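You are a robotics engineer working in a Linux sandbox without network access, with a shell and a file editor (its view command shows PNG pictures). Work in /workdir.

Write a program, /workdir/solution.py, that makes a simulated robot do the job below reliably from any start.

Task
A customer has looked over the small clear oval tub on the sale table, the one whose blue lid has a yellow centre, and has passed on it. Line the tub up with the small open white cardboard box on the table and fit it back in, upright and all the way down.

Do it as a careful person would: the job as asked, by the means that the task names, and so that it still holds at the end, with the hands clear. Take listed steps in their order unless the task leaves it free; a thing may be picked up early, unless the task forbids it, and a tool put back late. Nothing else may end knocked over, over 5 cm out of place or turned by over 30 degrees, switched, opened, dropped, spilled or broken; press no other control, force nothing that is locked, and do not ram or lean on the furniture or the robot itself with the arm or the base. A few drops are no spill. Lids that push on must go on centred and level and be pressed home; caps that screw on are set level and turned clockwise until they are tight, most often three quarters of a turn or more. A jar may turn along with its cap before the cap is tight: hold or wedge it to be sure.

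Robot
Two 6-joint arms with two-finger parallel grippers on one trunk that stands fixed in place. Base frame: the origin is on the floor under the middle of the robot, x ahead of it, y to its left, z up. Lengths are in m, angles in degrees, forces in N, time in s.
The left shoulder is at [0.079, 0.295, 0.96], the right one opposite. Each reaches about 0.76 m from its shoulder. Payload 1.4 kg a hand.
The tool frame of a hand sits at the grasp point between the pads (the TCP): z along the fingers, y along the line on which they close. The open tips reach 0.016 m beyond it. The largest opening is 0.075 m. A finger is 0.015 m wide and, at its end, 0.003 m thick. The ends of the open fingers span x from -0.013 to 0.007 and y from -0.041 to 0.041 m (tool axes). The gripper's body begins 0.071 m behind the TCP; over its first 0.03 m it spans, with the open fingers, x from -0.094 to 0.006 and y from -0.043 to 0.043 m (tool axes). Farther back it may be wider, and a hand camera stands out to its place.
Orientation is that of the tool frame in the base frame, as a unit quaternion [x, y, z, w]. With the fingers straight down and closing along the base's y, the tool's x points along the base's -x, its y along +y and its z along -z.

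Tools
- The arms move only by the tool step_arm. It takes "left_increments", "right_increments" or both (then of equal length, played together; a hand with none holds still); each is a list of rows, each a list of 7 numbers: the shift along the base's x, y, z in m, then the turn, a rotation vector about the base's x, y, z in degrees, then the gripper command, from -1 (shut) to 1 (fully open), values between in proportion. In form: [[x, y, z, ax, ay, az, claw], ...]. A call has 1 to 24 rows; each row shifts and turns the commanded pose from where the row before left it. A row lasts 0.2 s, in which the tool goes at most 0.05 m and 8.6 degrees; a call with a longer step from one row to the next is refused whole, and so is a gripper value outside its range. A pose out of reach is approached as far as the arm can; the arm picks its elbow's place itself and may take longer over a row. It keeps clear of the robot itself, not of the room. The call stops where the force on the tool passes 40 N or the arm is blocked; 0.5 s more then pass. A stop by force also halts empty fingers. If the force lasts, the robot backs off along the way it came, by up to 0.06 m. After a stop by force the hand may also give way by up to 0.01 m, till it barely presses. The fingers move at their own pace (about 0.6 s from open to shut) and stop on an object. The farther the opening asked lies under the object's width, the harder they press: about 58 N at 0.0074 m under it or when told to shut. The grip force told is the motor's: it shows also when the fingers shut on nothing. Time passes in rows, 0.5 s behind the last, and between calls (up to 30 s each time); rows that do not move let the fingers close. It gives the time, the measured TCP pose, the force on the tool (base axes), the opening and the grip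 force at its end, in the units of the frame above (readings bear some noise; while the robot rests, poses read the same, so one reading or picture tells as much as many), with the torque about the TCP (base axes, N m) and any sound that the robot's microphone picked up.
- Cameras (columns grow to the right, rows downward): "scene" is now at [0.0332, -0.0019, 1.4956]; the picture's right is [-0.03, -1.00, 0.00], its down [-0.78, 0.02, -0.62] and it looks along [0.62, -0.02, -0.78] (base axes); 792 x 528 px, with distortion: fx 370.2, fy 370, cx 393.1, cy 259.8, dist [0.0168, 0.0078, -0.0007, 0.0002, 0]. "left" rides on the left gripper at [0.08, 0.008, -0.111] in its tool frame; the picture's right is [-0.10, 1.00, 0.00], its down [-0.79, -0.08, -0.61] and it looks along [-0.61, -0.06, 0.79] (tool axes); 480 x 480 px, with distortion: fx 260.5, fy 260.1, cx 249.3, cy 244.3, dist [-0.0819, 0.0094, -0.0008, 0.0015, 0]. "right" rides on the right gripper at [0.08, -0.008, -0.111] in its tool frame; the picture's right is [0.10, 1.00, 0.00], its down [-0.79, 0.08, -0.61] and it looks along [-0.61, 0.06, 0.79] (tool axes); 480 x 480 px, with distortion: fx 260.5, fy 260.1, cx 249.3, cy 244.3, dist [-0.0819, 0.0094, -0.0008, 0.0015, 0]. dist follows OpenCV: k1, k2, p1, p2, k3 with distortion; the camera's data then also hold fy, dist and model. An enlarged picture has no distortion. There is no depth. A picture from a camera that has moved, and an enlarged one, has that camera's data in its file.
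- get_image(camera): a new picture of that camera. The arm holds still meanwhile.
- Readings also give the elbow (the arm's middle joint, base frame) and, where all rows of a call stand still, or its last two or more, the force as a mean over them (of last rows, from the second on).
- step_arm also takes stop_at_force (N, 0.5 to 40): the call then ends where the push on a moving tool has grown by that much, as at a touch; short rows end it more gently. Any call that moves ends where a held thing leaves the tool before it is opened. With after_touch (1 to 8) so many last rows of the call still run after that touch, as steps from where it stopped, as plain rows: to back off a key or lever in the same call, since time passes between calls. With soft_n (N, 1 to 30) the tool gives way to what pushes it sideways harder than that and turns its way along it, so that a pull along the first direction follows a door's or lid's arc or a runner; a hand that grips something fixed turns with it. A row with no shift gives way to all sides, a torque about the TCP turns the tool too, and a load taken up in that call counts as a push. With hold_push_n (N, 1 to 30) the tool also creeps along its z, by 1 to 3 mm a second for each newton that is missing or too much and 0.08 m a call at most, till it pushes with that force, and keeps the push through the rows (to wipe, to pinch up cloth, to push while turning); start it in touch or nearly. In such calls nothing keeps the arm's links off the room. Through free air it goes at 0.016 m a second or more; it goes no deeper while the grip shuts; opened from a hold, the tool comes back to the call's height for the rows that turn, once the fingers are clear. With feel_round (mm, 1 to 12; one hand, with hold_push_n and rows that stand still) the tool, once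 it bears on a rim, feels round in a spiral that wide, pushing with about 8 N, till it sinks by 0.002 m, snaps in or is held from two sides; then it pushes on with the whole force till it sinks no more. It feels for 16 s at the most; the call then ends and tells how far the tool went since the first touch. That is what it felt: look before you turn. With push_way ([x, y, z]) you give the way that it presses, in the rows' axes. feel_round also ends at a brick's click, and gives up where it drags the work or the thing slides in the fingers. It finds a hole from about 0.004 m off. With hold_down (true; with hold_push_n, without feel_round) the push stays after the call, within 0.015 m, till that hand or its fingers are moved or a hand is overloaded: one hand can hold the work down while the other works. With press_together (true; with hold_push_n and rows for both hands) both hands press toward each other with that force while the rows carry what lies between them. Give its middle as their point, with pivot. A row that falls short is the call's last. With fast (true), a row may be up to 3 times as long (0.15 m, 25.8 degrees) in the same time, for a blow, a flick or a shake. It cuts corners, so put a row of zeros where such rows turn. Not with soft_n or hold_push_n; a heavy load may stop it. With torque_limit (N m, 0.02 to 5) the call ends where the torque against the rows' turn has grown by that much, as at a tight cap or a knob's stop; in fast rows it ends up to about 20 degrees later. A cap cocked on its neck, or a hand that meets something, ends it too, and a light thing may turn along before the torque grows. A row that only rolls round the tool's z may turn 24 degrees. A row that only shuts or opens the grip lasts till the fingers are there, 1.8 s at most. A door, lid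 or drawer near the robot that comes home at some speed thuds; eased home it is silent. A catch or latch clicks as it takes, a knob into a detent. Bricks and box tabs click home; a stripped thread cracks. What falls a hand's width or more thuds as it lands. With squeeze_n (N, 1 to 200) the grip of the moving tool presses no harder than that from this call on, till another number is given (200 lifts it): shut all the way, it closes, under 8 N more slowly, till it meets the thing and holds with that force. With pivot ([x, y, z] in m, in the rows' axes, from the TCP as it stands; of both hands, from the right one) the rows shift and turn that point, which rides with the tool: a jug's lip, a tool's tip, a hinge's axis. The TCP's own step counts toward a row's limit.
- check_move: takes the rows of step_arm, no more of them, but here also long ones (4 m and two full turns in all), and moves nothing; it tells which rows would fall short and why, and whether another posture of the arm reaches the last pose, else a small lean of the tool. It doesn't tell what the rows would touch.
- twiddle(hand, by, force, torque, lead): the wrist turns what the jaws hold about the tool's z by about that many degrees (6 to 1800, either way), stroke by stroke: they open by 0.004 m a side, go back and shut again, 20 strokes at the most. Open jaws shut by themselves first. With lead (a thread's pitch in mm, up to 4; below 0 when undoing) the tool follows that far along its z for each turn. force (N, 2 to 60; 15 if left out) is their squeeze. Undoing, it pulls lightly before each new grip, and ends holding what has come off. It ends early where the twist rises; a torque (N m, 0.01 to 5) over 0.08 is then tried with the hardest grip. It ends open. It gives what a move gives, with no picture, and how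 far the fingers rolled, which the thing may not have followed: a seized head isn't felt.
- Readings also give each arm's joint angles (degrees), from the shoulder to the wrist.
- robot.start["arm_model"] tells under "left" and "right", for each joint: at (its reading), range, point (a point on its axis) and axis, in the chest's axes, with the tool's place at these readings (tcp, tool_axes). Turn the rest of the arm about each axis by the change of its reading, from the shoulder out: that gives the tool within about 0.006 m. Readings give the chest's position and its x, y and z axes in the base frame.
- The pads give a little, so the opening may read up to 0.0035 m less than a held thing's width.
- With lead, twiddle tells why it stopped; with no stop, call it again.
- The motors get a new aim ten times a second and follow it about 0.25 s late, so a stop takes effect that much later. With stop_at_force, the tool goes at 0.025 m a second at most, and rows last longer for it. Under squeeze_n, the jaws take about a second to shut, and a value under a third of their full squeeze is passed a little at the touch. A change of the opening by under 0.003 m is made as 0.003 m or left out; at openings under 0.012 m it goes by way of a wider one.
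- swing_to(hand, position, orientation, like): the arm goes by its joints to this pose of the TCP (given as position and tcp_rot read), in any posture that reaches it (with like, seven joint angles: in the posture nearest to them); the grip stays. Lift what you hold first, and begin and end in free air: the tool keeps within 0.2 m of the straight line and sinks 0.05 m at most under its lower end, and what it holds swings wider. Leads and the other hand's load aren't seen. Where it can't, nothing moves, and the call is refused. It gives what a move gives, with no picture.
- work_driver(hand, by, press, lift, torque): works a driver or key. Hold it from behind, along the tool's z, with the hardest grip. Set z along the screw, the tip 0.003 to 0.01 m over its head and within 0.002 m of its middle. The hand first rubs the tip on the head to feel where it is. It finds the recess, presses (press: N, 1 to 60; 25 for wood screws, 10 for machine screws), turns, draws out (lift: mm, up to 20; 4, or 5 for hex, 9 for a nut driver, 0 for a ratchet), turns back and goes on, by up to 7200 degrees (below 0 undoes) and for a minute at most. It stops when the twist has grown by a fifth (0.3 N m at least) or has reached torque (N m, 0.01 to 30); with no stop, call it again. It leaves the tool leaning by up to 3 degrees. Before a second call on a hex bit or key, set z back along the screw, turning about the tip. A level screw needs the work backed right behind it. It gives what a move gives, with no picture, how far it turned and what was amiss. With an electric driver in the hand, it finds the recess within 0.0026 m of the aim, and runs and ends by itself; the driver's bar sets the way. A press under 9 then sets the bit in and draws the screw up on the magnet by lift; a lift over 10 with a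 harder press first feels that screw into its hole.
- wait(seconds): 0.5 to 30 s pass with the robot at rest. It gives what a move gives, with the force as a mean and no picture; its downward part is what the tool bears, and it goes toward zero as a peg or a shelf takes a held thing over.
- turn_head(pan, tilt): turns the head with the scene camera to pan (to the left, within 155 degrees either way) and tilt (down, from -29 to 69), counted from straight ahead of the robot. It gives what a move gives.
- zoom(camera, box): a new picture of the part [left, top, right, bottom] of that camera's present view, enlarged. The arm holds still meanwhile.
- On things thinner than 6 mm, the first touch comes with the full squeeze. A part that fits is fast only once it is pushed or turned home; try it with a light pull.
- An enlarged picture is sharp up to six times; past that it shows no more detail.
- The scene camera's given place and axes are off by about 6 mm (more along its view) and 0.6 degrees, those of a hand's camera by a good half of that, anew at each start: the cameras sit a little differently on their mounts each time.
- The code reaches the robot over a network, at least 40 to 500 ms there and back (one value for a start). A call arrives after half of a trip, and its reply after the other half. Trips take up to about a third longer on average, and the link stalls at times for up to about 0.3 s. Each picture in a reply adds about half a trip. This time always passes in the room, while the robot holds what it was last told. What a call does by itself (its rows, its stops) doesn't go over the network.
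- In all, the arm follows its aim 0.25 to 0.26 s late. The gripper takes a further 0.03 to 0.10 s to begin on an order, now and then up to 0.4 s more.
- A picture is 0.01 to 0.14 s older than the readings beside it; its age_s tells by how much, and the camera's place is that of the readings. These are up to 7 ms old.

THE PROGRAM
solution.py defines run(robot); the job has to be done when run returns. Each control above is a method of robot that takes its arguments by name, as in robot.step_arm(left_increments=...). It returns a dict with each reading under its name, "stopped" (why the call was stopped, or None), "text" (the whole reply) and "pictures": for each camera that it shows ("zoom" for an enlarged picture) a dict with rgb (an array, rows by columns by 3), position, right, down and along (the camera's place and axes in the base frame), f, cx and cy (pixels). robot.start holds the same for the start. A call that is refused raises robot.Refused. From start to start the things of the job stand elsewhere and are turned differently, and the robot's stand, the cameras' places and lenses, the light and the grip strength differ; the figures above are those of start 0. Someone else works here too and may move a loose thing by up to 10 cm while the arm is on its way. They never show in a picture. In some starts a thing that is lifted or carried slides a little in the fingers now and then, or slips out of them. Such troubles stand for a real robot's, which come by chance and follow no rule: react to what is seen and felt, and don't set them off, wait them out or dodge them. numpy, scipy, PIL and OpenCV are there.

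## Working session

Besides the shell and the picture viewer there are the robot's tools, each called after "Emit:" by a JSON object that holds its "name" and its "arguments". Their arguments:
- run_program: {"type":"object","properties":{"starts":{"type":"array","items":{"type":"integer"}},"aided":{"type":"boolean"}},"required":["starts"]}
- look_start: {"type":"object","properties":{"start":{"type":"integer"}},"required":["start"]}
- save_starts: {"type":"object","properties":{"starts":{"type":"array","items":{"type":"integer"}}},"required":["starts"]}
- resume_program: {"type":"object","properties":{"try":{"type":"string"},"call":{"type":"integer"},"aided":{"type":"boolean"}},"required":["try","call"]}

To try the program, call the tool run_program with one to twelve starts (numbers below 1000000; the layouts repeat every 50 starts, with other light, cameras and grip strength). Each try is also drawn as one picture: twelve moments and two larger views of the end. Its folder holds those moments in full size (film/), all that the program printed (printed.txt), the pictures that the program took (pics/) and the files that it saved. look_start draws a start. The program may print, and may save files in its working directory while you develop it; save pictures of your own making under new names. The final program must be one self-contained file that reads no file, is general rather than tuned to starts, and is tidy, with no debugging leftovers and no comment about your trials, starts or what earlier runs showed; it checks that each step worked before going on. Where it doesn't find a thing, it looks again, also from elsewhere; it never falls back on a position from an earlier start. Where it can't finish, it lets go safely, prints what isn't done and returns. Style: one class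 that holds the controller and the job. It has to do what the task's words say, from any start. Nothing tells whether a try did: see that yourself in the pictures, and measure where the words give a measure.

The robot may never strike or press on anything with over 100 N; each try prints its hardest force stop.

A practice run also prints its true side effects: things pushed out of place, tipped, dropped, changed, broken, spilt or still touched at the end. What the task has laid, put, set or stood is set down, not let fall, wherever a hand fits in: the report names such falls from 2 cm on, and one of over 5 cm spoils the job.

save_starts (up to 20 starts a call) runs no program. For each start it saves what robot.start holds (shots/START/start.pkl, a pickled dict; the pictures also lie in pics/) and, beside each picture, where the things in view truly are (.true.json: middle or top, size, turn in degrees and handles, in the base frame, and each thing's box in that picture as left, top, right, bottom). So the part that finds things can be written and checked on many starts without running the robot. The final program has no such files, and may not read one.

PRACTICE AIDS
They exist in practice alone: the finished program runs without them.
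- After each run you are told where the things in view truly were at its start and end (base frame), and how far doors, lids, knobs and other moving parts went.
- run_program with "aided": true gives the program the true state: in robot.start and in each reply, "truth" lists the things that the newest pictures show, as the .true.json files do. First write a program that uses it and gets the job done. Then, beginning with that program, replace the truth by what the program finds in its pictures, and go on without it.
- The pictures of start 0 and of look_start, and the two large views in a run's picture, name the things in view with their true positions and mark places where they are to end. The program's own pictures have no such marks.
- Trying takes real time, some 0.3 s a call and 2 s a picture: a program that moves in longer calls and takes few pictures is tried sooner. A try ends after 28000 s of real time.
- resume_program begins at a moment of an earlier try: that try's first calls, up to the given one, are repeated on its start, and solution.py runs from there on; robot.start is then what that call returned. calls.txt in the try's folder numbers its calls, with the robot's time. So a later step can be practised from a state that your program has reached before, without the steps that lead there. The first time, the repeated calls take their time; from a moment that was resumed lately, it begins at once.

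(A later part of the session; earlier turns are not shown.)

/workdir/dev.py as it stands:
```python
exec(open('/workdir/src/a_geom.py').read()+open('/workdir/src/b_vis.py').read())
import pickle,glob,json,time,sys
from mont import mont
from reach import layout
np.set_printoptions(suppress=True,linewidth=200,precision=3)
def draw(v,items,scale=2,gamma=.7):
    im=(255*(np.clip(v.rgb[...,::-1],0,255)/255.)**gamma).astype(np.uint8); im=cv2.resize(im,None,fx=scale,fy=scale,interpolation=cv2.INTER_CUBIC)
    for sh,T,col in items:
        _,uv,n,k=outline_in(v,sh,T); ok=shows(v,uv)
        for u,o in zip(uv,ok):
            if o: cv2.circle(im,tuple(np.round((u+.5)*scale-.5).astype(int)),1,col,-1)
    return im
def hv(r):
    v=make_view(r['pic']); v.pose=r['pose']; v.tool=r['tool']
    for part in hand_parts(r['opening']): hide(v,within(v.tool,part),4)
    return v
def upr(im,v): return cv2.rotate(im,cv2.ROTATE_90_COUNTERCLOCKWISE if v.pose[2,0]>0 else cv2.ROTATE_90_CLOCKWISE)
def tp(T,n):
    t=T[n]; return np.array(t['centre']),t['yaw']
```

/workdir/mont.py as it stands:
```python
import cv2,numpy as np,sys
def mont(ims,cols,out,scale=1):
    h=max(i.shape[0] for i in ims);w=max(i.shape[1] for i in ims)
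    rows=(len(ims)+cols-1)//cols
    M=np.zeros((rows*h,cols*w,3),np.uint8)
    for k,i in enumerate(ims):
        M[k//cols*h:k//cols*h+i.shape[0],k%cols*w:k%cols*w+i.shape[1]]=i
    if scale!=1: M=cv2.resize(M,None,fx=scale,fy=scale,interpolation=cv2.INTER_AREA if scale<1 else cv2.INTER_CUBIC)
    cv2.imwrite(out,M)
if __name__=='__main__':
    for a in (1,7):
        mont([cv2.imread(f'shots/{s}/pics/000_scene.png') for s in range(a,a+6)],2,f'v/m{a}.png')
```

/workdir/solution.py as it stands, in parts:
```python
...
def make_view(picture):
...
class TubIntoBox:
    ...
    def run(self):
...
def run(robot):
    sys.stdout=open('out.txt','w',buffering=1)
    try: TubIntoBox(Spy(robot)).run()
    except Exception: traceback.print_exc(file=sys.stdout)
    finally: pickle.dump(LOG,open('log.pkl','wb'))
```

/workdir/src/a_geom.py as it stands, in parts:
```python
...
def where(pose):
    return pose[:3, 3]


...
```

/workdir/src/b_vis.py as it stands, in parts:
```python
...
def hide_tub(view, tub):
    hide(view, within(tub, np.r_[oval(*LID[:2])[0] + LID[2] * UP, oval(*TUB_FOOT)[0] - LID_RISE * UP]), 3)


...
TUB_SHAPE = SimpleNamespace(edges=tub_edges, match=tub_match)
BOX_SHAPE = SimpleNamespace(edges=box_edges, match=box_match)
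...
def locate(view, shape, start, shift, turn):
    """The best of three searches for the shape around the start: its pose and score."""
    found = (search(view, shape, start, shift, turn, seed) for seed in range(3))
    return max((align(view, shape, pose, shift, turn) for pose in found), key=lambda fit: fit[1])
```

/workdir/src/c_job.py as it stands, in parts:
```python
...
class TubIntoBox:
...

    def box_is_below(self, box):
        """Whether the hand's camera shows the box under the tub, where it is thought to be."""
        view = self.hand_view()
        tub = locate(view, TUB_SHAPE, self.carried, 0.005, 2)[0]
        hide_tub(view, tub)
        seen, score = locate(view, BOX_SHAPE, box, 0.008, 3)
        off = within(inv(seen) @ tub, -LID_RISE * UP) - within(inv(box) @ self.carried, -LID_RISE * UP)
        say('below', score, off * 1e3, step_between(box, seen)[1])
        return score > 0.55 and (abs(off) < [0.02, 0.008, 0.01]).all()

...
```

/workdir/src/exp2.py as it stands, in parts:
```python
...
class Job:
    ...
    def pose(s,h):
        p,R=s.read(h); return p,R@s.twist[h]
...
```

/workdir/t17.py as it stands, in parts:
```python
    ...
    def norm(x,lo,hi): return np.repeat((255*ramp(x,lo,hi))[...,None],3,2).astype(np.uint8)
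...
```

```bash
cd /workdir && ls runs | tail -20; for s in 17 27; do echo == $s; cat runs/014_start$s/out.txt | cut -c1-170; done
```

```text
011_start9
012_start5
012_start7
012_start8
012_start9
013_start14
013_start8
013_start9
014_start15
014_start16
014_start17
014_start20
014_start22
014_start23
014_start24
014_start25
014_start26
014_start27
014_start28
014_start29
== 17
[6] scene tub 0.9972 [489.8 145.  901.4] -70.1919 0.5218 || tub[-170   78   23] lid[-170   78   69] yaw -37 tilt 0 b593,-19
[7] scene box 0.8804 [589.4 -11.2 833.6] 146.6392 || tub[-170   78   23] lid[-170   78   69] yaw -37 tilt 0 b593,-19
[7] plan right 180 [ 1. 60. 30. 92.  4.] || tub[-170   78   23] lid[-170   78   69] yaw -37 tilt 0 b593,-19
[11] look 0.9607 [ 6.7 -5.4 -4. ] [-0.9 -0.1  1.6] || tub[-170   78   23] lid[-170   78   69] yaw -37 tilt 0 b593,-19
[13] look 0.9628 [ 0.9 -0.2 -3. ] [-0.2 -0.3 -0.9] || tub[-170   78   23] lid[-170   78   69] yaw -37 tilt 0 b593,-19
[15] track 0.8315 [2.3 0.4 0.6] [-0.9 -1.3  0.6] || tub[-170   78   23] lid[-170   78   69] yaw -37 tilt 0 b593,-19
[19] track 0.6648 [ 2.6 -0.9  4.3] [ 0.1 -0.2 -1. ] || tub[-170   78   23] lid[-170   78   69] yaw -37 tilt 0 b593,-19
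[20] lid 1.0 [-0.1 -0.   0.2] [ 0.2 -0.4 -0.2] 0.0384 || tub[-170   78   23] lid[-170   78   69] yaw -37 tilt 0 b593,-19
[28] lid 1.0 [ 0.5  0.1 -0.7] [ 0.1 -0.2  0.1] 0.0384 || tub[-170   78   23] lid[-170   78   69] yaw -37 tilt 0 b593,-19
[28] gap 0.009 pushed 0.0127 || tub[-170   78   23] lid[-170   78   69] yaw -37 tilt 0 b593,-19
[29] track 0.6496 [-2.4  0.4  1.1] [ 0.1 -0.9 -0.7] || tub[-170   78   23] lid[-170   78   69] yaw -37 tilt 0 b593,-19
[32] lid 0.9955 [ 0.2  0.  -0.2] [ 0.1 -0.1  0.2] 0.0384 || tub[-170   78   23] lid[-170   78   69] yaw -37 tilt 0 b593,-19
[32] gap 0.006 pushed 0.0249 || tub[-170   78   23] lid[-170   78   69] yaw -37 tilt 0 b593,-19
[33] track 0.6831 [-0.8 -0.1 -2.4] [-0.2 -0.4 -0.5] || tub[-170   78   23] lid[-170   78   69] yaw -37 tilt 0 b593,-19
[42] lid 1.0 [ 0.2  0.  -0.2] [ 0.  -0.2 -0.2] 0.0384 || tub[-170   78   23] lid[-170   78   69] yaw -37 tilt 0 b593,-19
[42] gap 0.003 pushed 0.0008 || tub[-170   78   23] lid[-170   78   69] yaw -37 tilt 0 b593,-19
[43] track 0.6598 [-2.4  1.6  1.1] [-1.2 -0.8  0.5] || tub[-170   78   23] lid[-170   78   69] yaw -37 tilt 0 b593,-19
[55] lid 1.0 [ 2.   0.1 -0.3] [ 0.3 -0.1 -0.6] 0.0384 || tub[-168   79   23] lid[-168   79   69] yaw -38 tilt 0 b593,-19
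[55] gap -0.0 pushed 1.736 || tub[-168   79   23] lid[-168   79   69] yaw -38 tilt 0 b593,-19
[56] shut 0.0153 || tub[-167   80   23] lid[-168   79   69] yaw -38 tilt 0 b593,-19
[60] lid 1.0 [-0.3 -0.5 -0.3] [-0.7 -0.1  0.4] 0.0153 || tub[-167   79  100] lid[-167   79  146] yaw -38 tilt 0 b593,-19
[65] lid 0.9859 [0.9 5.  3. ] [0.5 0.5 0.1] 0.0153 || tub[ -4   4 112] lid[ -3   4 158] yaw 0 tilt 1 b593,-19
[70] lid 0.9836 [ 0.5 -0.6 -0.2] [-0.2  0.1 -0.2] 0.0153 || tub[ 2  1 92] lid[  1   2 138] yaw 0 tilt 1 b593,-19
[71] below 0.7585 [-5.7 -7.3  0.8] [ 1.  -0.6  0.1] || tub[ 2  1 92] lid[  2   1 138] yaw 0 tilt 1 b593,-19
[75] lid 1.0 [ 1.5 -0.4 -0.9] [ 0.1 -0.3  0. ] 0.0153 || tub[ 0  1 68] lid[  1   2 114] yaw 0 tilt 1 b593,-19
[79] lid 1.0 [ 0.6 -0.4  0.5] [ 0.1 -0.   0.1] 0.0153 || tub[ 1  2 52] lid[ 1  2 98] yaw 0 tilt 0 b593,-19
[82] lid 1.0 [-0.7  0.4  0.8] [-0.   0.2 -0.1] 0.0153 || tub[ 1  1 36] lid[ 0  1 82] yaw 0 tilt 1 b593,-19
[85] lid 1.0 [ 1.3 -0.2 -0.8] [ 0.1 -0.2 -0.3] 0.0153 || tub[ 2  2 27] lid[ 2  2 73] yaw 0 tilt 0 b593,-19
[95] scene tub 1.0 [591.  -11.5 905.9] -33.3999 0.5621 || tub[ 3  2 27] lid[ 3  2 73] yaw 0 tilt 0 b593,-19
[96] scene box 0.2394 [803.4 147.4 856.7] -0.4532 || tub[ 3  2 27] lid[ 3  2 73] yaw 0 tilt 0 b593,-19
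[97] scene box 0.2597 [804.  227.  815.4] 0.0752 || tub[ 3  2 27] lid[ 3  2 73] yaw 0 tilt 0 b593,-19
[98] scene box 0.2533 [560.2 -18.8 814.4] 56.7419 || tub[ 3  2 27] lid[ 3  2 73] yaw 0 tilt 0 b593,-19
[99] scene box 0.1226 [735.4 470.7 828.6] 4.7604 || tub[ 3  2 27] lid[ 3  2 73] yaw 0 tilt 0 b593,-19
[102] scene tub 1.0 [587.  -12.2 904. ] -33.2982 0.7493 || tub[ 3  2 27] lid[ 3  2 73] yaw 0 tilt 0 b593,-19
[103] scene box 0.2687 [805.  147.6 849.1] -0.3379 || tub[ 3  2 27] lid[ 3  2 73] yaw 0 tilt 0 b593,-19
[104] scene box 0.3291 [804.7 213.7 850.2] -0.2912 || tub[ 3  2 27] lid[ 3  2 73] yaw 0 tilt 0 b593,-19
[105] scene box 0.2455 [550.1 -20.7 820.7] 56.9996 || tub[ 3  2 27] lid[ 3  2 73] yaw 0 tilt 0 b593,-19
[106] scene box 0.1195 [736.2 473.3 823.8] 5.5925 || tub[ 3  2 27] lid[ 3  2 73] yaw 0 tilt 0 b593,-19
[109] scene tub 1.0 [593.9 -13.3 907.3] -33.303 0.4621 || tub[ 3  2 27] lid[ 3  2 73] yaw 0 tilt 0 b593,-19
[110] scene box 0.2222 [806.  144.8 857.4] 0.1046 || tub[ 3  2 27] lid[ 3  2 73] yaw 0 tilt 0 b593,-19
[111] scene box 0.2484 [805.6 223.2 817.5] -0.0894 || tub[ 3  2 27] lid[ 3  2 73] yaw 0 tilt 0 b593,-19
[112] scene box 0.2789 [565.6 -19.3 812.5] 56.2226 || tub[ 3  2 27] lid[ 3  2 73] yaw 0 tilt 0 b593,-19
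[113] scene box 0.1471 [904.4 -77.2 822.1] 111.6099 || tub[ 3  2 27] lid[ 3  2 73] yaw 0 tilt 0 b593,-19
[116] scene tub 0.9985 [592.3 -10.6 905.2] -33.3382 0.6022 || tub[ 3  2 27] lid[ 3  2 73] yaw 0 tilt 0 b593,-19
[117] scene box 0.2336 [798.5 147.6 862.3] -0.2418 || tub[ 3  2 27] lid[ 3  2 73] yaw 0 tilt 0 b593,-19
[118] scene box 0.2532 [795.5 225.  823.2] 0.3373 || tub[ 3  2 27] lid[ 3  2 73] yaw 0 tilt 0 b593,-19
[119] scene box 0.2664 [561.1 -17.6 812.6] 56.1419 || tub[ 3  2 27] lid[ 3  2 73] yaw 0 tilt 0 b593,-19
[120] scene box 0.1294 [736.3 472.  828.1] -175.2342 || tub[ 3  2 27] lid[ 3  2 73] yaw 0 tilt 0 b593,-19
[123] scene tub 1.0 [589.8 -13.2 907.1] -33.4097 0.5272 || tub[ 3  2 27] lid[ 3  2 73] yaw 0 tilt 0 b593,-19
[124] scene box 0.1783 [820.1 147.8 841.3] -0.2481 || tub[ 3  2 27] lid[ 3  2 73] yaw 0 tilt 0 b593,-19
[125] scene box 0.2814 [824.4 215.7 837.8] -0.0242 || tub[ 3  2 27] lid[ 3  2 73] yaw 0 tilt 0 b593,-19
[126] scene box 0.2658 [560.5 -20.2 814.6] 56.2577 || tub[ 3  2 27] lid[ 3  2 73] yaw 0 tilt 0 b593,-19
[127] scene box 0.1275 [730.  466.  832.5] 4.2041 || tub[ 3  2 27] lid[ 3  2 73] yaw 0 tilt 0 b593,-19
Not done: the tub and the box are not both to be seen.
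== 27
[6] scene tub 1.0 [603.  -60.5 912.7] 11.6705 0.3429 || tub[ -65 -143   23] lid[ -65 -143   69] yaw 21 tilt 0 b527,-183
[7] scene box 0.9039 [ 517.  -189.6  844.3] 170.8086 || tub[ -65 -143   23] lid[ -65 -143   69] yaw 21 tilt 0 b527,-183
[7] plan left 180 [  1. 260.  45. 110.   9.] || tub[ -65 -143   23] lid[ -65 -143   69] yaw 21 tilt 0 b527,-183
[11] look 0.8603 [2.1 4.6 6.1] [-0.1 -3.5  2.7] || tub[ -65 -143   23] lid[ -65 -143   69] yaw 21 tilt 0 b527,-183
[13] look 0.6974 [-2.2 -2.   2.7] [ 0.  -0.1  1. ] || tub[ -65 -143   23] lid[ -65 -143   69] yaw 21 tilt 0 b527,-183
Starting over: the tub is not where it was.
[17] scene tub 1.0 [602.6 -60.5 913.1] 11.6899 0.3808 || tub[ -65 -143   23] lid[ -65 -143   69] yaw 21 tilt 0 b527,-183
[18] scene box 0.9141 [ 517.  -189.6  844.3] 170.8253 || tub[ -65 -143   23] lid[ -65 -143   69] yaw 21 tilt 0 b527,-183
[18] plan left 180 [  1. 260.  45. 110.   9.] || tub[ -65 -143   23] lid[ -65 -143   69] yaw 21 tilt 0 b527,-183
Starting over: it found no way there; nothing moved.
[23] scene tub 1.0 [602.8 -60.5 912.9] 11.6777 0.3515 || tub[ -65 -143   23] lid[ -65 -143   69] yaw 21 tilt 0 b527,-183
[24] scene box 0.9148 [ 517.2 -189.7  844.1] 170.808 || tub[ -65 -143   23] lid[ -65 -143   69] yaw 21 tilt 0 b527,-183
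[24] plan left 180 [  1. 260.  45. 110.   9.] || tub[ -65 -143   23] lid[ -65 -143   69] yaw 21 tilt 0 b527,-183
[28] look 0.8247 [2.  4.3 5.8] [-0.5 -2.6  0.6] || tub[ -65 -143   23] lid[ -65 -143   69] yaw 21 tilt 0 b527,-183
[30] look 0.8099 [-0.3  0.2  0. ] [ 0.4 -1.   3.1] || tub[ -65 -143   23] lid[ -65 -143   69] yaw 21 tilt 0 b527,-183
[32] track 0.9274 [-0.3 -6.5 -1.9] [-3.2  1.6 -0.9] || tub[ -65 -143   23] lid[ -65 -143   69] yaw 21 tilt 0 b527,-183
[37] track 0.6975 [ 0.1 -2.6 -0.5] [-0.7  0.9 -0.5] || tub[ -65 -143   23] lid[ -65 -143   69] yaw 21 tilt 0 b527,-183
[38] lid 0.9831 [ 0.5 -0.  -0.3] [-0.1  0.4 -0. ] 0.0389 || tub[ -65 -143   23] lid[ -65 -143   69] yaw 21 tilt 0 b527,-183
[47] lid 0.8394 [ 0.5 -0.2 -0.5] [-0.1 -0.1  0. ] 0.0389 || tub[ -65 -143   23] lid[ -65 -143   69] yaw 21 tilt 0 b527,-183
[47] gap 0.009 pushed 0.1595 || tub[ -65 -143   23] lid[ -65 -143   69] yaw 21 tilt 0 b527,-183
[48] track 0.6868 [1.5 1.7 0.6] [-1.1  0.8 -1.5] || tub[ -65 -143   23] lid[ -65 -143   69] yaw 21 tilt 0 b527,-183
[54] lid 0.8632 [ 0.7 -2.7 -0.4] [ 0.  -0.  -2.6] 0.0389 || tub[ -66 -140   23] lid[ -66 -140   69] yaw 19 tilt 0 b527,-183
[54] gap 0.006 pushed 2.6374 || tub[ -66 -140   23] lid[ -66 -140   69] yaw 19 tilt 0 b527,-183
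[55] shut 0.0155 || tub[ -66 -139   23] lid[ -66 -139   69] yaw 18 tilt 0 b527,-183
[59] lid 0.9624 [ 0.  -2.3 -4.2] [-0.2 -0.3 -0.5] 0.0155 || tub[ -64 -139   98] lid[ -65 -139  144] yaw 18 tilt 0 b527,-183
[63] lid 0.9756 [ 0.7 -0.6 -1. ] [0.  0.1 0.2] 0.0155 || tub[  1   1 114] lid[  1   1 160] yaw 0 tilt 0 b527,-183
[67] lid 0.9992 [-0.4 -2.3 -1.2] [-0.2 -0.3  0. ] 0.0155 || tub[ 2  2 94] lid[  2   2 140] yaw 0 tilt 0 b527,-183
[68] below 0.6905 [4.  4.9 0.6] [-5.   2.3 -6.3] || tub[ 2  2 94] lid[  2   2 140] yaw 0 tilt 0 b527,-183
[72] lid 1.0 [-1.2  0.3  1. ] [-0.   0.2 -0.4] 0.0155 || tub[ 3 -1 76] lid[  3   0 122] yaw 0 tilt 1 b527,-183
[76] lid 1.0 [-0.4  0.7  0.8] [ 0.1  0.2 -0.2] 0.0155 || tub[ 2 -3 49] lid[ 1 -2 95] yaw 0 tilt 1 b527,-183
[79] lid 0.9993 [0.3 2.  1.7] [ 0.5 -0.1 -0.2] 0.0155 || tub[-1 -2 39] lid[-1 -2 85] yaw 0 tilt 0 b527,-183
[82] lid 1.0 [1.3 1.8 0.6] [-0.1  0.1 -0. ] 0.0155 || tub[-2 -2 27] lid[-1 -2 73] yaw 0 tilt 0 b527,-183
[92] scene tub 0.9594 [ 518.6 -188.5  915.9] 171.6998 0.1614 || tub[-2 -1 27] lid[-2 -1 73] yaw 1 tilt 0 b527,-183
[93] scene box 0.2897 [895.1  63.8 816.9] 91.712 || tub[-2 -1 27] lid[-2 -1 73] yaw 1 tilt 0 b527,-183
[94] scene box 0.264 [804.7  63.4 826.5] 89.6779 || tub[-2 -1 27] lid[-2 -1 73] yaw 1 tilt 0 b527,-183
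[95] scene box 0.9337 [ 516.5 -189.3  846.7] 170.8342 || tub[-2 -1 27] lid[-2 -1 73] yaw 1 tilt 0 b527,-183
[95] end || tub[-2 -1 27] lid[-2 -1 73] yaw 1 tilt 0 b527,-183
Done: the tub stands lined up in the box.
```

```bash
cd /workdir && head -70 runs/014_start29/out.txt | cut -c1-170; grep -h below runs/013*/out.txt runs/014*/out.txt | cut -c1-150; cat t24.py | head -60
```

```text
[6] scene tub 1.0 [543.3 197.8 892.9] -27.39 0.8462 || tub[ 87 207  23] lid[ 87 207  69] yaw -81 tilt 0 b642,16
[7] scene box 0.8876 [660.6   5.8 824.5] 53.5109 || tub[ 87 207  23] lid[ 87 207  69] yaw -81 tilt 0 b642,16
[7] plan right 180 [ -1. 150.  56.  45.  24.] || tub[ 87 207  23] lid[ 87 207  69] yaw -81 tilt 0 b642,16
[11] look 1.0 [-16.8  16.6  -0.8] [ 0.5  3.4 -0. ] || tub[ 87 207  23] lid[ 87 207  69] yaw -81 tilt 0 b642,16
[13] look 1.0 [-2.2  2.   0.2] [-0.1  0.3  0.7] || tub[ 87 207  23] lid[ 87 207  69] yaw -81 tilt 0 b642,16
[15] track 0.9722 [-3.1  4.6  1.3] [ 0.1  1.  -0.6] || tub[ 87 207  23] lid[ 87 207  69] yaw -81 tilt 0 b642,16
[19] track 0.9236 [-1.   1.   0.3] [0.  0.2 1. ] || tub[ 87 207  23] lid[ 87 207  69] yaw -81 tilt 0 b642,16
[20] lid 1.0 [ 0.9  0.4 -1.2] [-0.7 -0.5  0. ] 0.0371 || tub[ 87 207  23] lid[ 87 207  69] yaw -81 tilt 0 b642,16
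[25] lid 0.9799 [ 0.8  1.  -1.4] [-0.1 -0.1  0. ] 0.0371 || tub[ 87 207  23] lid[ 87 207  69] yaw -81 tilt 0 b642,16
[25] gap 0.009 pushed 0.6777 || tub[ 87 207  23] lid[ 87 207  69] yaw -81 tilt 0 b642,16
[26] track 0.8722 [-0.8 -0.3  0.9] [0.4 0.2 1. ] || tub[ 87 207  23] lid[ 87 207  69] yaw -81 tilt 0 b642,16
[33] lid 0.9947 [-1.6  4.  -1.5] [-0.1 -0.2 -0.1] 0.0371 || tub[ 88 211  23] lid[ 88 211  69] yaw -81 tilt 0 b642,16
[33] gap 0.006 pushed 4.4486 || tub[ 88 211  23] lid[ 88 211  69] yaw -81 tilt 0 b642,16
[34] shut 0.0153 || tub[ 88 211  24] lid[ 89 211  70] yaw -81 tilt 1 b642,16
[38] lid 1.0 [-0.6  2.1 -1.9] [-0.2 -0.6  0.4] 0.0153 || tub[ 89 211 103] lid[ 90 211 149] yaw -81 tilt 1 b642,16
[42] lid 0.9991 [-2.1  6.3  7.1] [ 2.1 -2.7 -0.2] 0.0153 || tub[ 10   3 115] lid[  8   3 161] yaw 0 tilt 4 b642,16
[49] lid 1.0 [ 0.8 -1.9  0.1] [-0.1  0.3 -0.5] 0.0153 || tub[ 1 -7 87] lid[  2  -7 133] yaw 0 tilt 1 b642,16
[50] below 0.8599 [10.7 -8.3 -3.8] [-1.   0.2 -1.1] || tub[ 1 -7 87] lid[  2  -7 133] yaw 0 tilt 1 b642,16
[52] lid 1.0 [ 0.5 -0.2 -0.8] [-0.1 -0.2  0.2] 0.0153 || tub[ 1 -6 85] lid[  1  -7 131] yaw 0 tilt 2 b642,16
[57] scene box 0.1551 [635.8  72.9 811.3] 102.9136 || tub[ 87 208 116] lid[ 85 209 162] yaw -80 tilt 2 b642,16
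[58] scene box 0.1897 [787.3  14.6 810.1] 90.2754 || tub[ 87 208 116] lid[ 86 208 162] yaw -80 tilt 2 b642,16
[59] scene box 0.1413 [ 575.8 -205.1  819.5] 93.2432 || tub[ 87 208 116] lid[ 86 208 162] yaw -80 tilt 2 b642,16
[60] scene box 0.1098 [ 575.  -137.4  819.7] 85.003 || tub[ 86 207 116] lid[ 86 208 162] yaw -80 tilt 2 b642,16
Starting over: the box does not show while the tub is held.
[62] lid 1.0 [-0.1 -4.1 -4.8] [-2.  -2.3  0.6] 0.0153 || tub[ 88 206 100] lid[ 87 208 146] yaw -80 tilt 2 b642,16
[64] lid 1.0 [ 1.7 -2.1 -0.6] [-0.2  0.1 -0.1] 0.0153 || tub[ 86 205  97] lid[ 86 205 143] yaw -81 tilt 0 b642,16
[72] lid 1.0 [ 0.6  0.1 -1. ] [ 0.1 -0.1 -0.3] 0.0153 || tub[ 89 211  87] lid[ 88 210 133] yaw -81 tilt 1 b642,16
[76] lid 1.0 [-0.1 -0.7  2. ] [ 0.1 -0.1  0.2] 0.0153 || tub[ 87 213  68] lid[ 87 212 114] yaw -81 tilt 1 b642,16
[80] lid 1.0 [-1.8  0.4  1.5] [-0.2  0.3  0.4] 0.0153 || tub[ 88 212  53] lid[ 87 212  99] yaw -81 tilt 1 b642,16
[84] lid 1.0 [-0.2  0.5 -0.3] [ 0.1 -0.3 -0.3] 0.0153 || tub[ 88 212  32] lid[ 87 212  78] yaw -81 tilt 1 b642,16
[87] lid 1.0 [ 0.6  0.1 -0.4] [-0.1 -0.2  0. ] 0.0153 || tub[ 89 211  26] lid[ 88 211  72] yaw -81 tilt 1 b642,16
[97] scene tub 1.0 [539.5 202.6 892.8] -28.4033 0.826 || tub[ 89 213  23] lid[ 89 213  69] yaw -82 tilt 0 b642,16
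[98] scene box 0.8789 [660.6   5.7 824.5] 53.5085 || tub[ 89 213  23] lid[ 89 213  69] yaw -82 tilt 0 b642,16
[98] plan right 180 [ -1. 150.  56.  53.  22.] || tub[ 89 213  23] lid[ 89 213  69] yaw -82 tilt 0 b642,16
[102] look 0.9948 [-17.7  17.2  -1.2] [ 0.6  3.5 -0. ] || tub[ 89 213  23] lid[ 89 213  69] yaw -82 tilt 0 b642,16
[104] look 0.9899 [-1.2  1.   0.9] [-0.4  0.1  0.5] || tub[ 89 213  23] lid[ 89 213  69] yaw -82 tilt 0 b642,16
[106] track 0.9538 [-2.6  4.6  0.5] [0.5 1.  0. ] || tub[ 89 213  23] lid[ 89 213  69] yaw -82 tilt 0 b642,16
[111] track 0.9455 [-1.6  1.   0.3] [0.2 0.3 1.5] || tub[ 89 213  23] lid[ 89 213  69] yaw -82 tilt 0 b642,16
[112] lid 0.9989 [ 0.8  0.4 -1.1] [-0.8 -0.4  0. ] 0.0382 || tub[ 89 213  23] lid[ 89 213  69] yaw -82 tilt 0 b642,16
[116] lid 0.9895 [ 0.4  0.6 -0.8] [-0.2 -0.1 -0.1] 0.0382 || tub[ 89 213  23] lid[ 89 213  69] yaw -82 tilt 0 b642,16
[116] gap 0.009 pushed 0.4463 || tub[ 89 213  23] lid[ 89 213  69] yaw -82 tilt 0 b642,16
[117] track 0.9182 [-0.4  0.2  0.5] [0.8 0.4 0.7] || tub[ 89 213  23] lid[ 89 213  69] yaw -82 tilt 0 b642,16
[119] lid 0.9898 [-1.1  2.9 -1.2] [-0.1 -0.2 -0.2] 0.0382 || tub[ 89 216  23] lid[ 89 216  69] yaw -82 tilt 0 b642,16
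[119] gap 0.006 pushed 3.2051 || tub[ 89 216  23] lid[ 89 216  69] yaw -82 tilt 0 b642,16
[120] shut 0.0153 || tub[ 90 216  23] lid[ 90 216  69] yaw -82 tilt 0 b642,16
[124] lid 1.0 [-1.4  2.4 -3.2] [0.3 0.1 0.3] 0.0153 || tub[ 91 217 102] lid[ 91 217 148] yaw -82 tilt 0 b642,16
[128] lid 0.9971 [-3.   6.4  6.3] [ 2.1 -2.6  0.1] 0.0153 || tub[ 10   3 114] lid[  8   3 160] yaw 1 tilt 3 b642,16
[133] lid 1.0 [-0.3 -1.5  2. ] [-0.   0.2 -0.6] 0.0153 || tub[ 2 -6 90] lid[  1  -7 136] yaw 0 tilt 1 b642,16
[134] below 0.8634 [11.1 -8.8 -4.3] [-0.1 -0.4 -0.6] || tub[ 2 -6 90] lid[  1  -7 136] yaw 0 tilt 1 b642,16
[136] lid 1.0 [-0.1  0.5 -0.7] [-0.1 -0.  -0.1] 0.0153 || tub[ 2 -6 90] lid[  2  -6 136] yaw 0 tilt 1 b642,16
[141] scene box 0.1205 [621.9  75.9 820.4] 100.6318 || tub[ 87 208 118] lid[ 86 210 164] yaw -82 tilt 2 b642,16
[142] scene box 0.1402 [ 565.1 -215.9  828.6] 97.4623 || tub[ 87 208 118] lid[ 86 210 164] yaw -82 tilt 2 b642,16
[143] scene box 0.2096 [771.5  15.  820.4] 86.6605 || tub[ 87 208 118] lid[ 86 210 164] yaw -82 tilt 2 b642,16
[144] scene box 0.1574 [742.2 184.7 815.9] 34.684 || tub[ 87 208 118] lid[ 85 209 164] yaw -82 tilt 2 b642,16
Starting over: the box does not show while the tub is held.
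[146] lid 1.0 [ 1.6 -5.3 -5.8] [-2.1 -2.4  0.6] 0.0153 || tub[ 87 208  96] lid[ 87 209 142] yaw -82 tilt 1 b642,16
[148] lid 1.0 [ 1.7 -1.3 -0.5] [0. 0. 0.] 0.0153 || tub[ 88 210  98] lid[ 88 210 144] yaw -82 tilt 1 b642,16
[157] lid 1.0 [-1.6  2.1 -0.6] [-0.1 -0.  -0. ] 0.0153 || tub[ 88 217  87] lid[ 88 217 133] yaw -82 tilt 1 b642,16
[161] lid 1.0 [-0.1 -0.5  1.1] [ 0.  -0.   0.2] 0.0153 || tub[ 89 216  68] lid[ 89 216 114] yaw -82 tilt 1 b642,16
[165] lid 1.0 [ 1.  -0.8  0.3] [0.  0.  0.1] 0.0153 || tub[ 88 216  47] lid[ 88 216  93] yaw -82 tilt 1 b642,16
[168] lid 0.9934 [ 0.3 -0.4  0.9] [-0.1 -0.1 -0.1] 0.0153 || tub[ 88 216  34] lid[ 88 215  80] yaw -82 tilt 1 b642,16
[171] lid 1.0 [ 0.5 -1.4  0.5] [ 0.1  0.1 -0.2] 0.0153 || tub[ 89 216  24] lid[ 88 215  70] yaw -82 tilt 1 b642,16
[181] scene tub 1.0 [535.9 204.8 892.8] -31.2741 0.8036 || tub[ 89 216  23] lid[ 89 216  69] yaw -85 tilt 0 b642,16
[182] scene box 0.8857 [660.5   5.8 824.6] 53.4709 || tub[ 89 216  23] lid[ 89 216  69] yaw -85 tilt 0 b642,16
[182] plan right 180 [ -1. 150.  56.  63.  17.] || tub[ 89 216  23] lid[ 89 216  69] yaw -85 tilt 0 b642,16
[186] look 1.0 [-16.4  16.2  -1.4] [0.  3.4 0.2] || tub[ 89 216  23] lid[ 89 216  69] yaw -85 tilt 0 b642,16
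[188] look 0.9871 [-2.5  2.6 -0.1] [ 0.2 -0.1  0.2] || tub[ 89 216  23] lid[ 89 216  69] yaw -85 tilt 0 b642,16
[190] track 0.9571 [-2.3  4.1  1. ] [ 0.7  1.2 -0.2] || tub[ 89 216  23] lid[ 89 216  69] yaw -85 tilt 0 b642,16
[194] track 0.9544 [-0.8  1.4  0.3] [0.5 0.6 1.5] || tub[ 89 216  23] lid[ 89 216  69] yaw -85 tilt 0 b642,16
[195] lid 1.0 [ 0.2  0.1 -0.3] [-0.9 -0.4  0.1] 0.0382 || tub[ 89 216  23] lid[ 89 216  69] yaw -85 tilt 0 b642,16
[75] below 0.8482 [ 5.  -5.6  3.2] [-0.   0.7  0.4] || tub[-1  0 92] lid[ -2   0 138] yaw 1 tilt 0 b556,-104
[88] below 0.9082 [ 6.7 -1.9 -1.5] [ 0.5 -1.3 -1.5] || tub[ 1  0 90] lid[  1   0 136] yaw 0 tilt 0 b609,-193
[97] below 0.9136 [ 1.6 -9.2 -0.2] [ 0.4 -1.   3.5] || tub[ 1  2 92] lid[  1   1 138] yaw 0 tilt 0 b544,-98
[109] below 0.9362 [ 1.7 -7.8  0.3] [ 0.4 -0.9  3.3] || tub[-2  2 92] lid[ -2   2 138] yaw 0 tilt 0 b544,-98
[63] below 0.6064 [-7.6 -2.2 -3.2] [-1.3 -1.6  1.6] || tub[-1 -2 93] lid[  0  -2 139] yaw 0 tilt 0 b621,-214
[73] below 0.7556 [9.2 0.5 1.1] [-0.9  1.4  1.1] || tub[ 2  1 89] lid[  2   1 135] yaw 0 tilt 0 b525,-208
[71] below 0.7585 [-5.7 -7.3  0.8] [ 1.  -0.6  0.1] || tub[ 2  1 92] lid[  2   1 138] yaw 0 tilt 1 b593,-19
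[52] below 0.9002 [ 2.2 -6.2  1.2] [ 1.2 -1.4  3.8] || tub[ 0 -1 94] lid[ -1  -1 140] yaw -1 tilt 1 b588,-123
[63] below 0.6436 [-9.2 -4.6 -3.1] [-0.8 -1.7  1.8] || tub[-2 -1 90] lid[ -1   0 136] yaw 0 tilt 1 b639,-134
[42] below 0.7844 [ 6.9 -1.   3.5] [-0.5 -0.8 -2.2] || tub[ 0  2 95] lid[  1   2 141] yaw 0 tilt 0 b639,25
[52] below 0.7633 [-7.  -5.5  0.6] [-0.2 -0.3 -1.1] || tub[ 2  2 92] lid[  1   2 138] yaw -1 tilt 1 b611,-182
[61] below 0.8942 [ 2.4 -5.1  3.1] [ 1.3 -0.9  1.4] || tub[ 0  1 95] lid[  1   1 141] yaw -1 tilt 1 b610,-168
[70] below 0.8747 [ -1.6 -11.1  -4.2] [-1.6  0.2 -4.6] || tub[ 0  1 89] lid[  1   1 135] yaw 0 tilt 1 b503,-136
[91] below 0.858 [ -1.7 -11.4  -4.4] [-1.6  0.1 -4.9] || tub[ 2  1 89] lid[  3   0 135] yaw 0 tilt 1 b503,-136
[68] below 0.6905 [4.  4.9 0.6] [-5.   2.3 -6.3] || tub[ 2  2 94] lid[  2   2 140] yaw 0 tilt 0 b527,-183
[58] below 0.9548 [3.7 4.8 0.8] [ 2.4  1.3 -4.1] || tub[-1  1 91] lid[ -1   1 137] yaw 0 tilt 1 b550,-60
[50] below 0.8599 [10.7 -8.3 -3.8] [-1.   0.2 -1.1] || tub[ 1 -7 87] lid[  2  -7 133] yaw 0 tilt 1 b642,16
[134] below 0.8634 [11.1 -8.8 -4.3] [-0.1 -0.4 -0.6] || tub[ 2 -6 90] lid[  1  -7 136] yaw 0 tilt 1 b642,16
[221] below 0.8665 [11.  -8.8 -4.5] [-0.6  0.2 -0.6] || tub[ 1 -5 89] lid[  1  -6 135] yaw 0 tilt 1 b642,16
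[304] below 0.8378 [10.5 -8.5 -3.2] [-0.1 -0.7  0.2] || tub[ 2 -5 89] lid[  1  -5 135] yaw 0 tilt 1 b642,16
[388] below 0.7272 [-1.1 -8.8 -0.7] [ 0.1 -1.3 -0.3] || tub[ 3 -3 89] lid[  4  -3 135] yaw 1 tilt 0 b642,16
from dev import *
exec(open('t22.py').read().split("BOX0=")[0].split('\n',1)[1])
from scipy.optimize import least_squares
obs=[]
for s,Z in data:
    g=D[s][3]['grip']
    for j,(p,T) in [(None,Z[0])]+list(enumerate(Z[-7:-1]))+[(None,Z[-1])]:
        if j in(1,3,5) or (j is not None and s in(7,8,9)): continue
        v=make_view(p); tt=truth_pose(T); l,sc=align(v,LID_SHAPE,tt,.02,4,.008)
        if j is not None:
            l2=min((l,l@frame(axes=about_z(180))),key=lambda a:norm(where(a@g)-where(D[s][7+j]['tool'])))
            for part in hand_parts(.015): hide(v,within(l2@g,part),8)
        l,sc=align(v,LID_SHAPE,l,.02,4)
        if sc<.85: continue
        pts,uv,n,kind=outline_in(v,LID_SHAPE,l); st=np.arange(-4,4.1,.25); line=uv+st[:,None,None]*n
        sl=norm(sample(v.rgb,line+.6*n)-sample(v.rgb,line-.6*n),axis=2); w=np.maximum(sl-.6*sl.max(0),0); off=(st@w)/w.sum(0)
        ok=shows(v,uv)&(sl.max(0)>5)&(abs(off)<3)
        loc=within(inv(l),pts); scale=pixels_per_metre(v,l)
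        motions=[*np.eye(3),*(np.cross(a,pts-where(l)) for a in np.eye(3))]
        dj=lambda m:((project(v,pts+1e-4*m)-uv)*n).sum(1)/1e-4
        J=np.stack([dj(m) for m in motions],1)
        disc=(kind=='disc')[:,None]; R=l[:3,:3].T; ang=np.arctan2(loc[:,1]/LID[1],loc[:,0]/LID[0]); rad=unit(loc*[1,1,0]); top=(loc[:,2:]+LID[2])/(2*LID[2])
        ms=[~disc*loc*[1/LID[0],0,0],~disc*loc*[0,1/LID[1],0],~disc*rad*np.sin(2*ang)[:,None]**2,~disc*(1-top)*UP,~disc*top*rad,disc*rad,disc*UP,~disc*rad*np.sin(4*ang)[:,None]**2]
        P=np.stack([dj(m@R) for m in ms],1)
        obs.append((s,j,J[ok],P[ok],off[ok],l,tt,unit(where(l)-where(v.pose))))
def solve(cols,prior=1):
    A=[];b=[]
    for s,j,J,P,off,*_ in obs:
        Q=np.eye(len(J))-J@np.linalg.pinv(J); A.append(Q@P[:,cols]); b.append(Q@off)
    A=np.concatenate(A+[np.eye(len(cols))*3000]); b=np.concatenate(b+[np.zeros(len(cols))]); x=np.linalg.lstsq(A,b,rcond=None)[0]
    dep={}
    for s,j,J,P,off,l,tt,sg in obs:
        d=np.linalg.lstsq(J,off-P[:,cols]@x,rcond=None)[0]; dep.setdefault(s,[]).append((where(l)+d[:3]-where(tt))@sg*1e3)
    e=np.concatenate([np.array(v[1:])-v[0] for v in dep.values()])
    print(cols,np.round(x*1e3,2).tolist(),'rms',round((b-A@x).std(),3),'depth',e.mean().round(2),e.std().round(2),abs(e).max().round(1)); return dep
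solve([0]); solve([1,5,6]); solve([1,2,3,5,6]); solve([1,2,3,4,5,6]); dep=solve([1,2,3,4,5,6,7])
for s,v in dep.items(): print(s,np.array(v))
```

```bash
cd /workdir && nproc && cat > rp.py <<'EOF'
import sys,pickle,glob,os,io,contextlib,importlib.util
from multiprocessing import Pool
import numpy as np
def one(d):
    spec=importlib.util.spec_from_file_location('S',sys.argv[2]); S=importlib.util.module_from_spec(spec); spec.loader.exec_module(S)
    L=pickle.load(open(d+'/log.pkl','rb')); rec=[]
    class End(Exception): pass
    class R:
        Refused=type('Refused',(Exception,),{}); start=L[0][2]; i=1; T={}
        def __getattr__(s,n):
            def f(**k):
                if s.i>=len(L): raise End
                if L[s.i][0]!=n:
                    if n=='swing_to': raise s.Refused('x')
                    raise End
                o=L[s.i][2]; s.i+=1; s.T={**s.T,**{t['name']:t for t in o.get('truth',[])}}; return o
            return f
    r=R()
    class J(S.TubIntoBox):
        def picture(s,c):
            o=s.robot.get_image(camera=c)['pictures'][c]; s.pic=o; return S.make_view(o)
        def hand_view(s):
            v=super().hand_view(); fr=sys._getframe(1)
            rec.append(dict(run=d,i=r.i-1,kind=fr.f_code.co_name,pic=s.pic,pose=v.pose,tool=s.tool,opening=s.opening,grip=s.grip,carried=s.carried,thing=fr.f_locals.get('box',fr.f_locals.get('tub')),T=r.T,hand=s.hand)); return v
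    with contextlib.redirect_stdout(io.StringIO()):
        try: J(r).run()
        except End: pass
    return d,r.i,len(L),rec
if __name__=='__main__':
    ds=sorted(sum((glob.glob('runs/'+p+'_start*') for p in sys.argv[1].split(',')),[]))
    out=[]
    with Pool(4) as p:
        for d,i,n,rec in p.imap(one,ds): print(d,i,n,len(rec),flush=True); out+=rec
    pickle.dump(out,open(sys.argv[3],'wb'))
EOF
cp solution.py old/sol014.py; time OMP_NUM_THREADS=1 python rp.py 013,014 old/sol014.py v/rec2.pkl
```

```text
2
runs/013_start14 61 101 6
runs/013_start8 62 113 9
runs/013_start9 80 134 10
runs/014_start15 88 88 8
runs/014_start16 100 100 8
runs/014_start17 127 127 8
runs/014_start20 77 77 8
runs/014_start22 88 88 6
runs/014_start23 67 67 6
runs/014_start24 77 77 8
runs/014_start25 85 85 8
runs/014_start26 118 118 12
runs/014_start27 20 95 2
runs/014_start28 87 87 10
runs/014_start29 432 432 28
real	2m5.084s
user	3m8.364s
sys	0m13.041s
```

```bash
cd /workdir && cat > t25.py <<'EOF'
from dev import *
R=pickle.load(open('v/rec2.pkl','rb'))
B=[r for r in R if r['kind']=='box_is_below']
print(len(B))
ims=[]
for r in [B[i] for i in (0,1,2,3,8,10)]:
    v=hv(r); tub=locate(v,TUB_SHAPE,r['carried'],.005,2)[0]
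    hide_tub(v,tub); seen,sc=locate(v,BOX_SHAPE,r['thing'],.008,3)
    v2=hv(r); im=draw(v2,[(TUB_SHAPE,tub,(0,0,255)),(BOX_SHAPE,seen,(0,255,0))],scale=1.5)
    im=upr(im,v); cv2.putText(im,r['run'][5:],(5,20),0,.7,(0,255,255),2); ims.append(im)
    print(r['run'],(where(tub)-where(r['carried']))@v.pose[:3,:3]*1e3, norm(where(tub)-where(v.pose)))
cv2.imwrite('v/a.png',np.vstack([np.hstack(ims[:3]),np.hstack(ims[3:])]))
EOF
python t25.py
```

```text
16
runs/014_start15 [-1.093 -1.861  4.51 ] 0.20118297365953236
runs/014_start16 [-0.128  0.556  0.668] 0.19549894594618333
runs/014_start17 [ 0.05  -1.933 -3.703] 0.18792638565593847
runs/014_start20 [-0.962 -0.175  3.591] 0.1909126914113132
runs/014_start26 [-3.351  2.219 -3.029] 0.18551792220934277
runs/014_start28 [-0.708  3.103 -2.609] 0.18749321067074803
```

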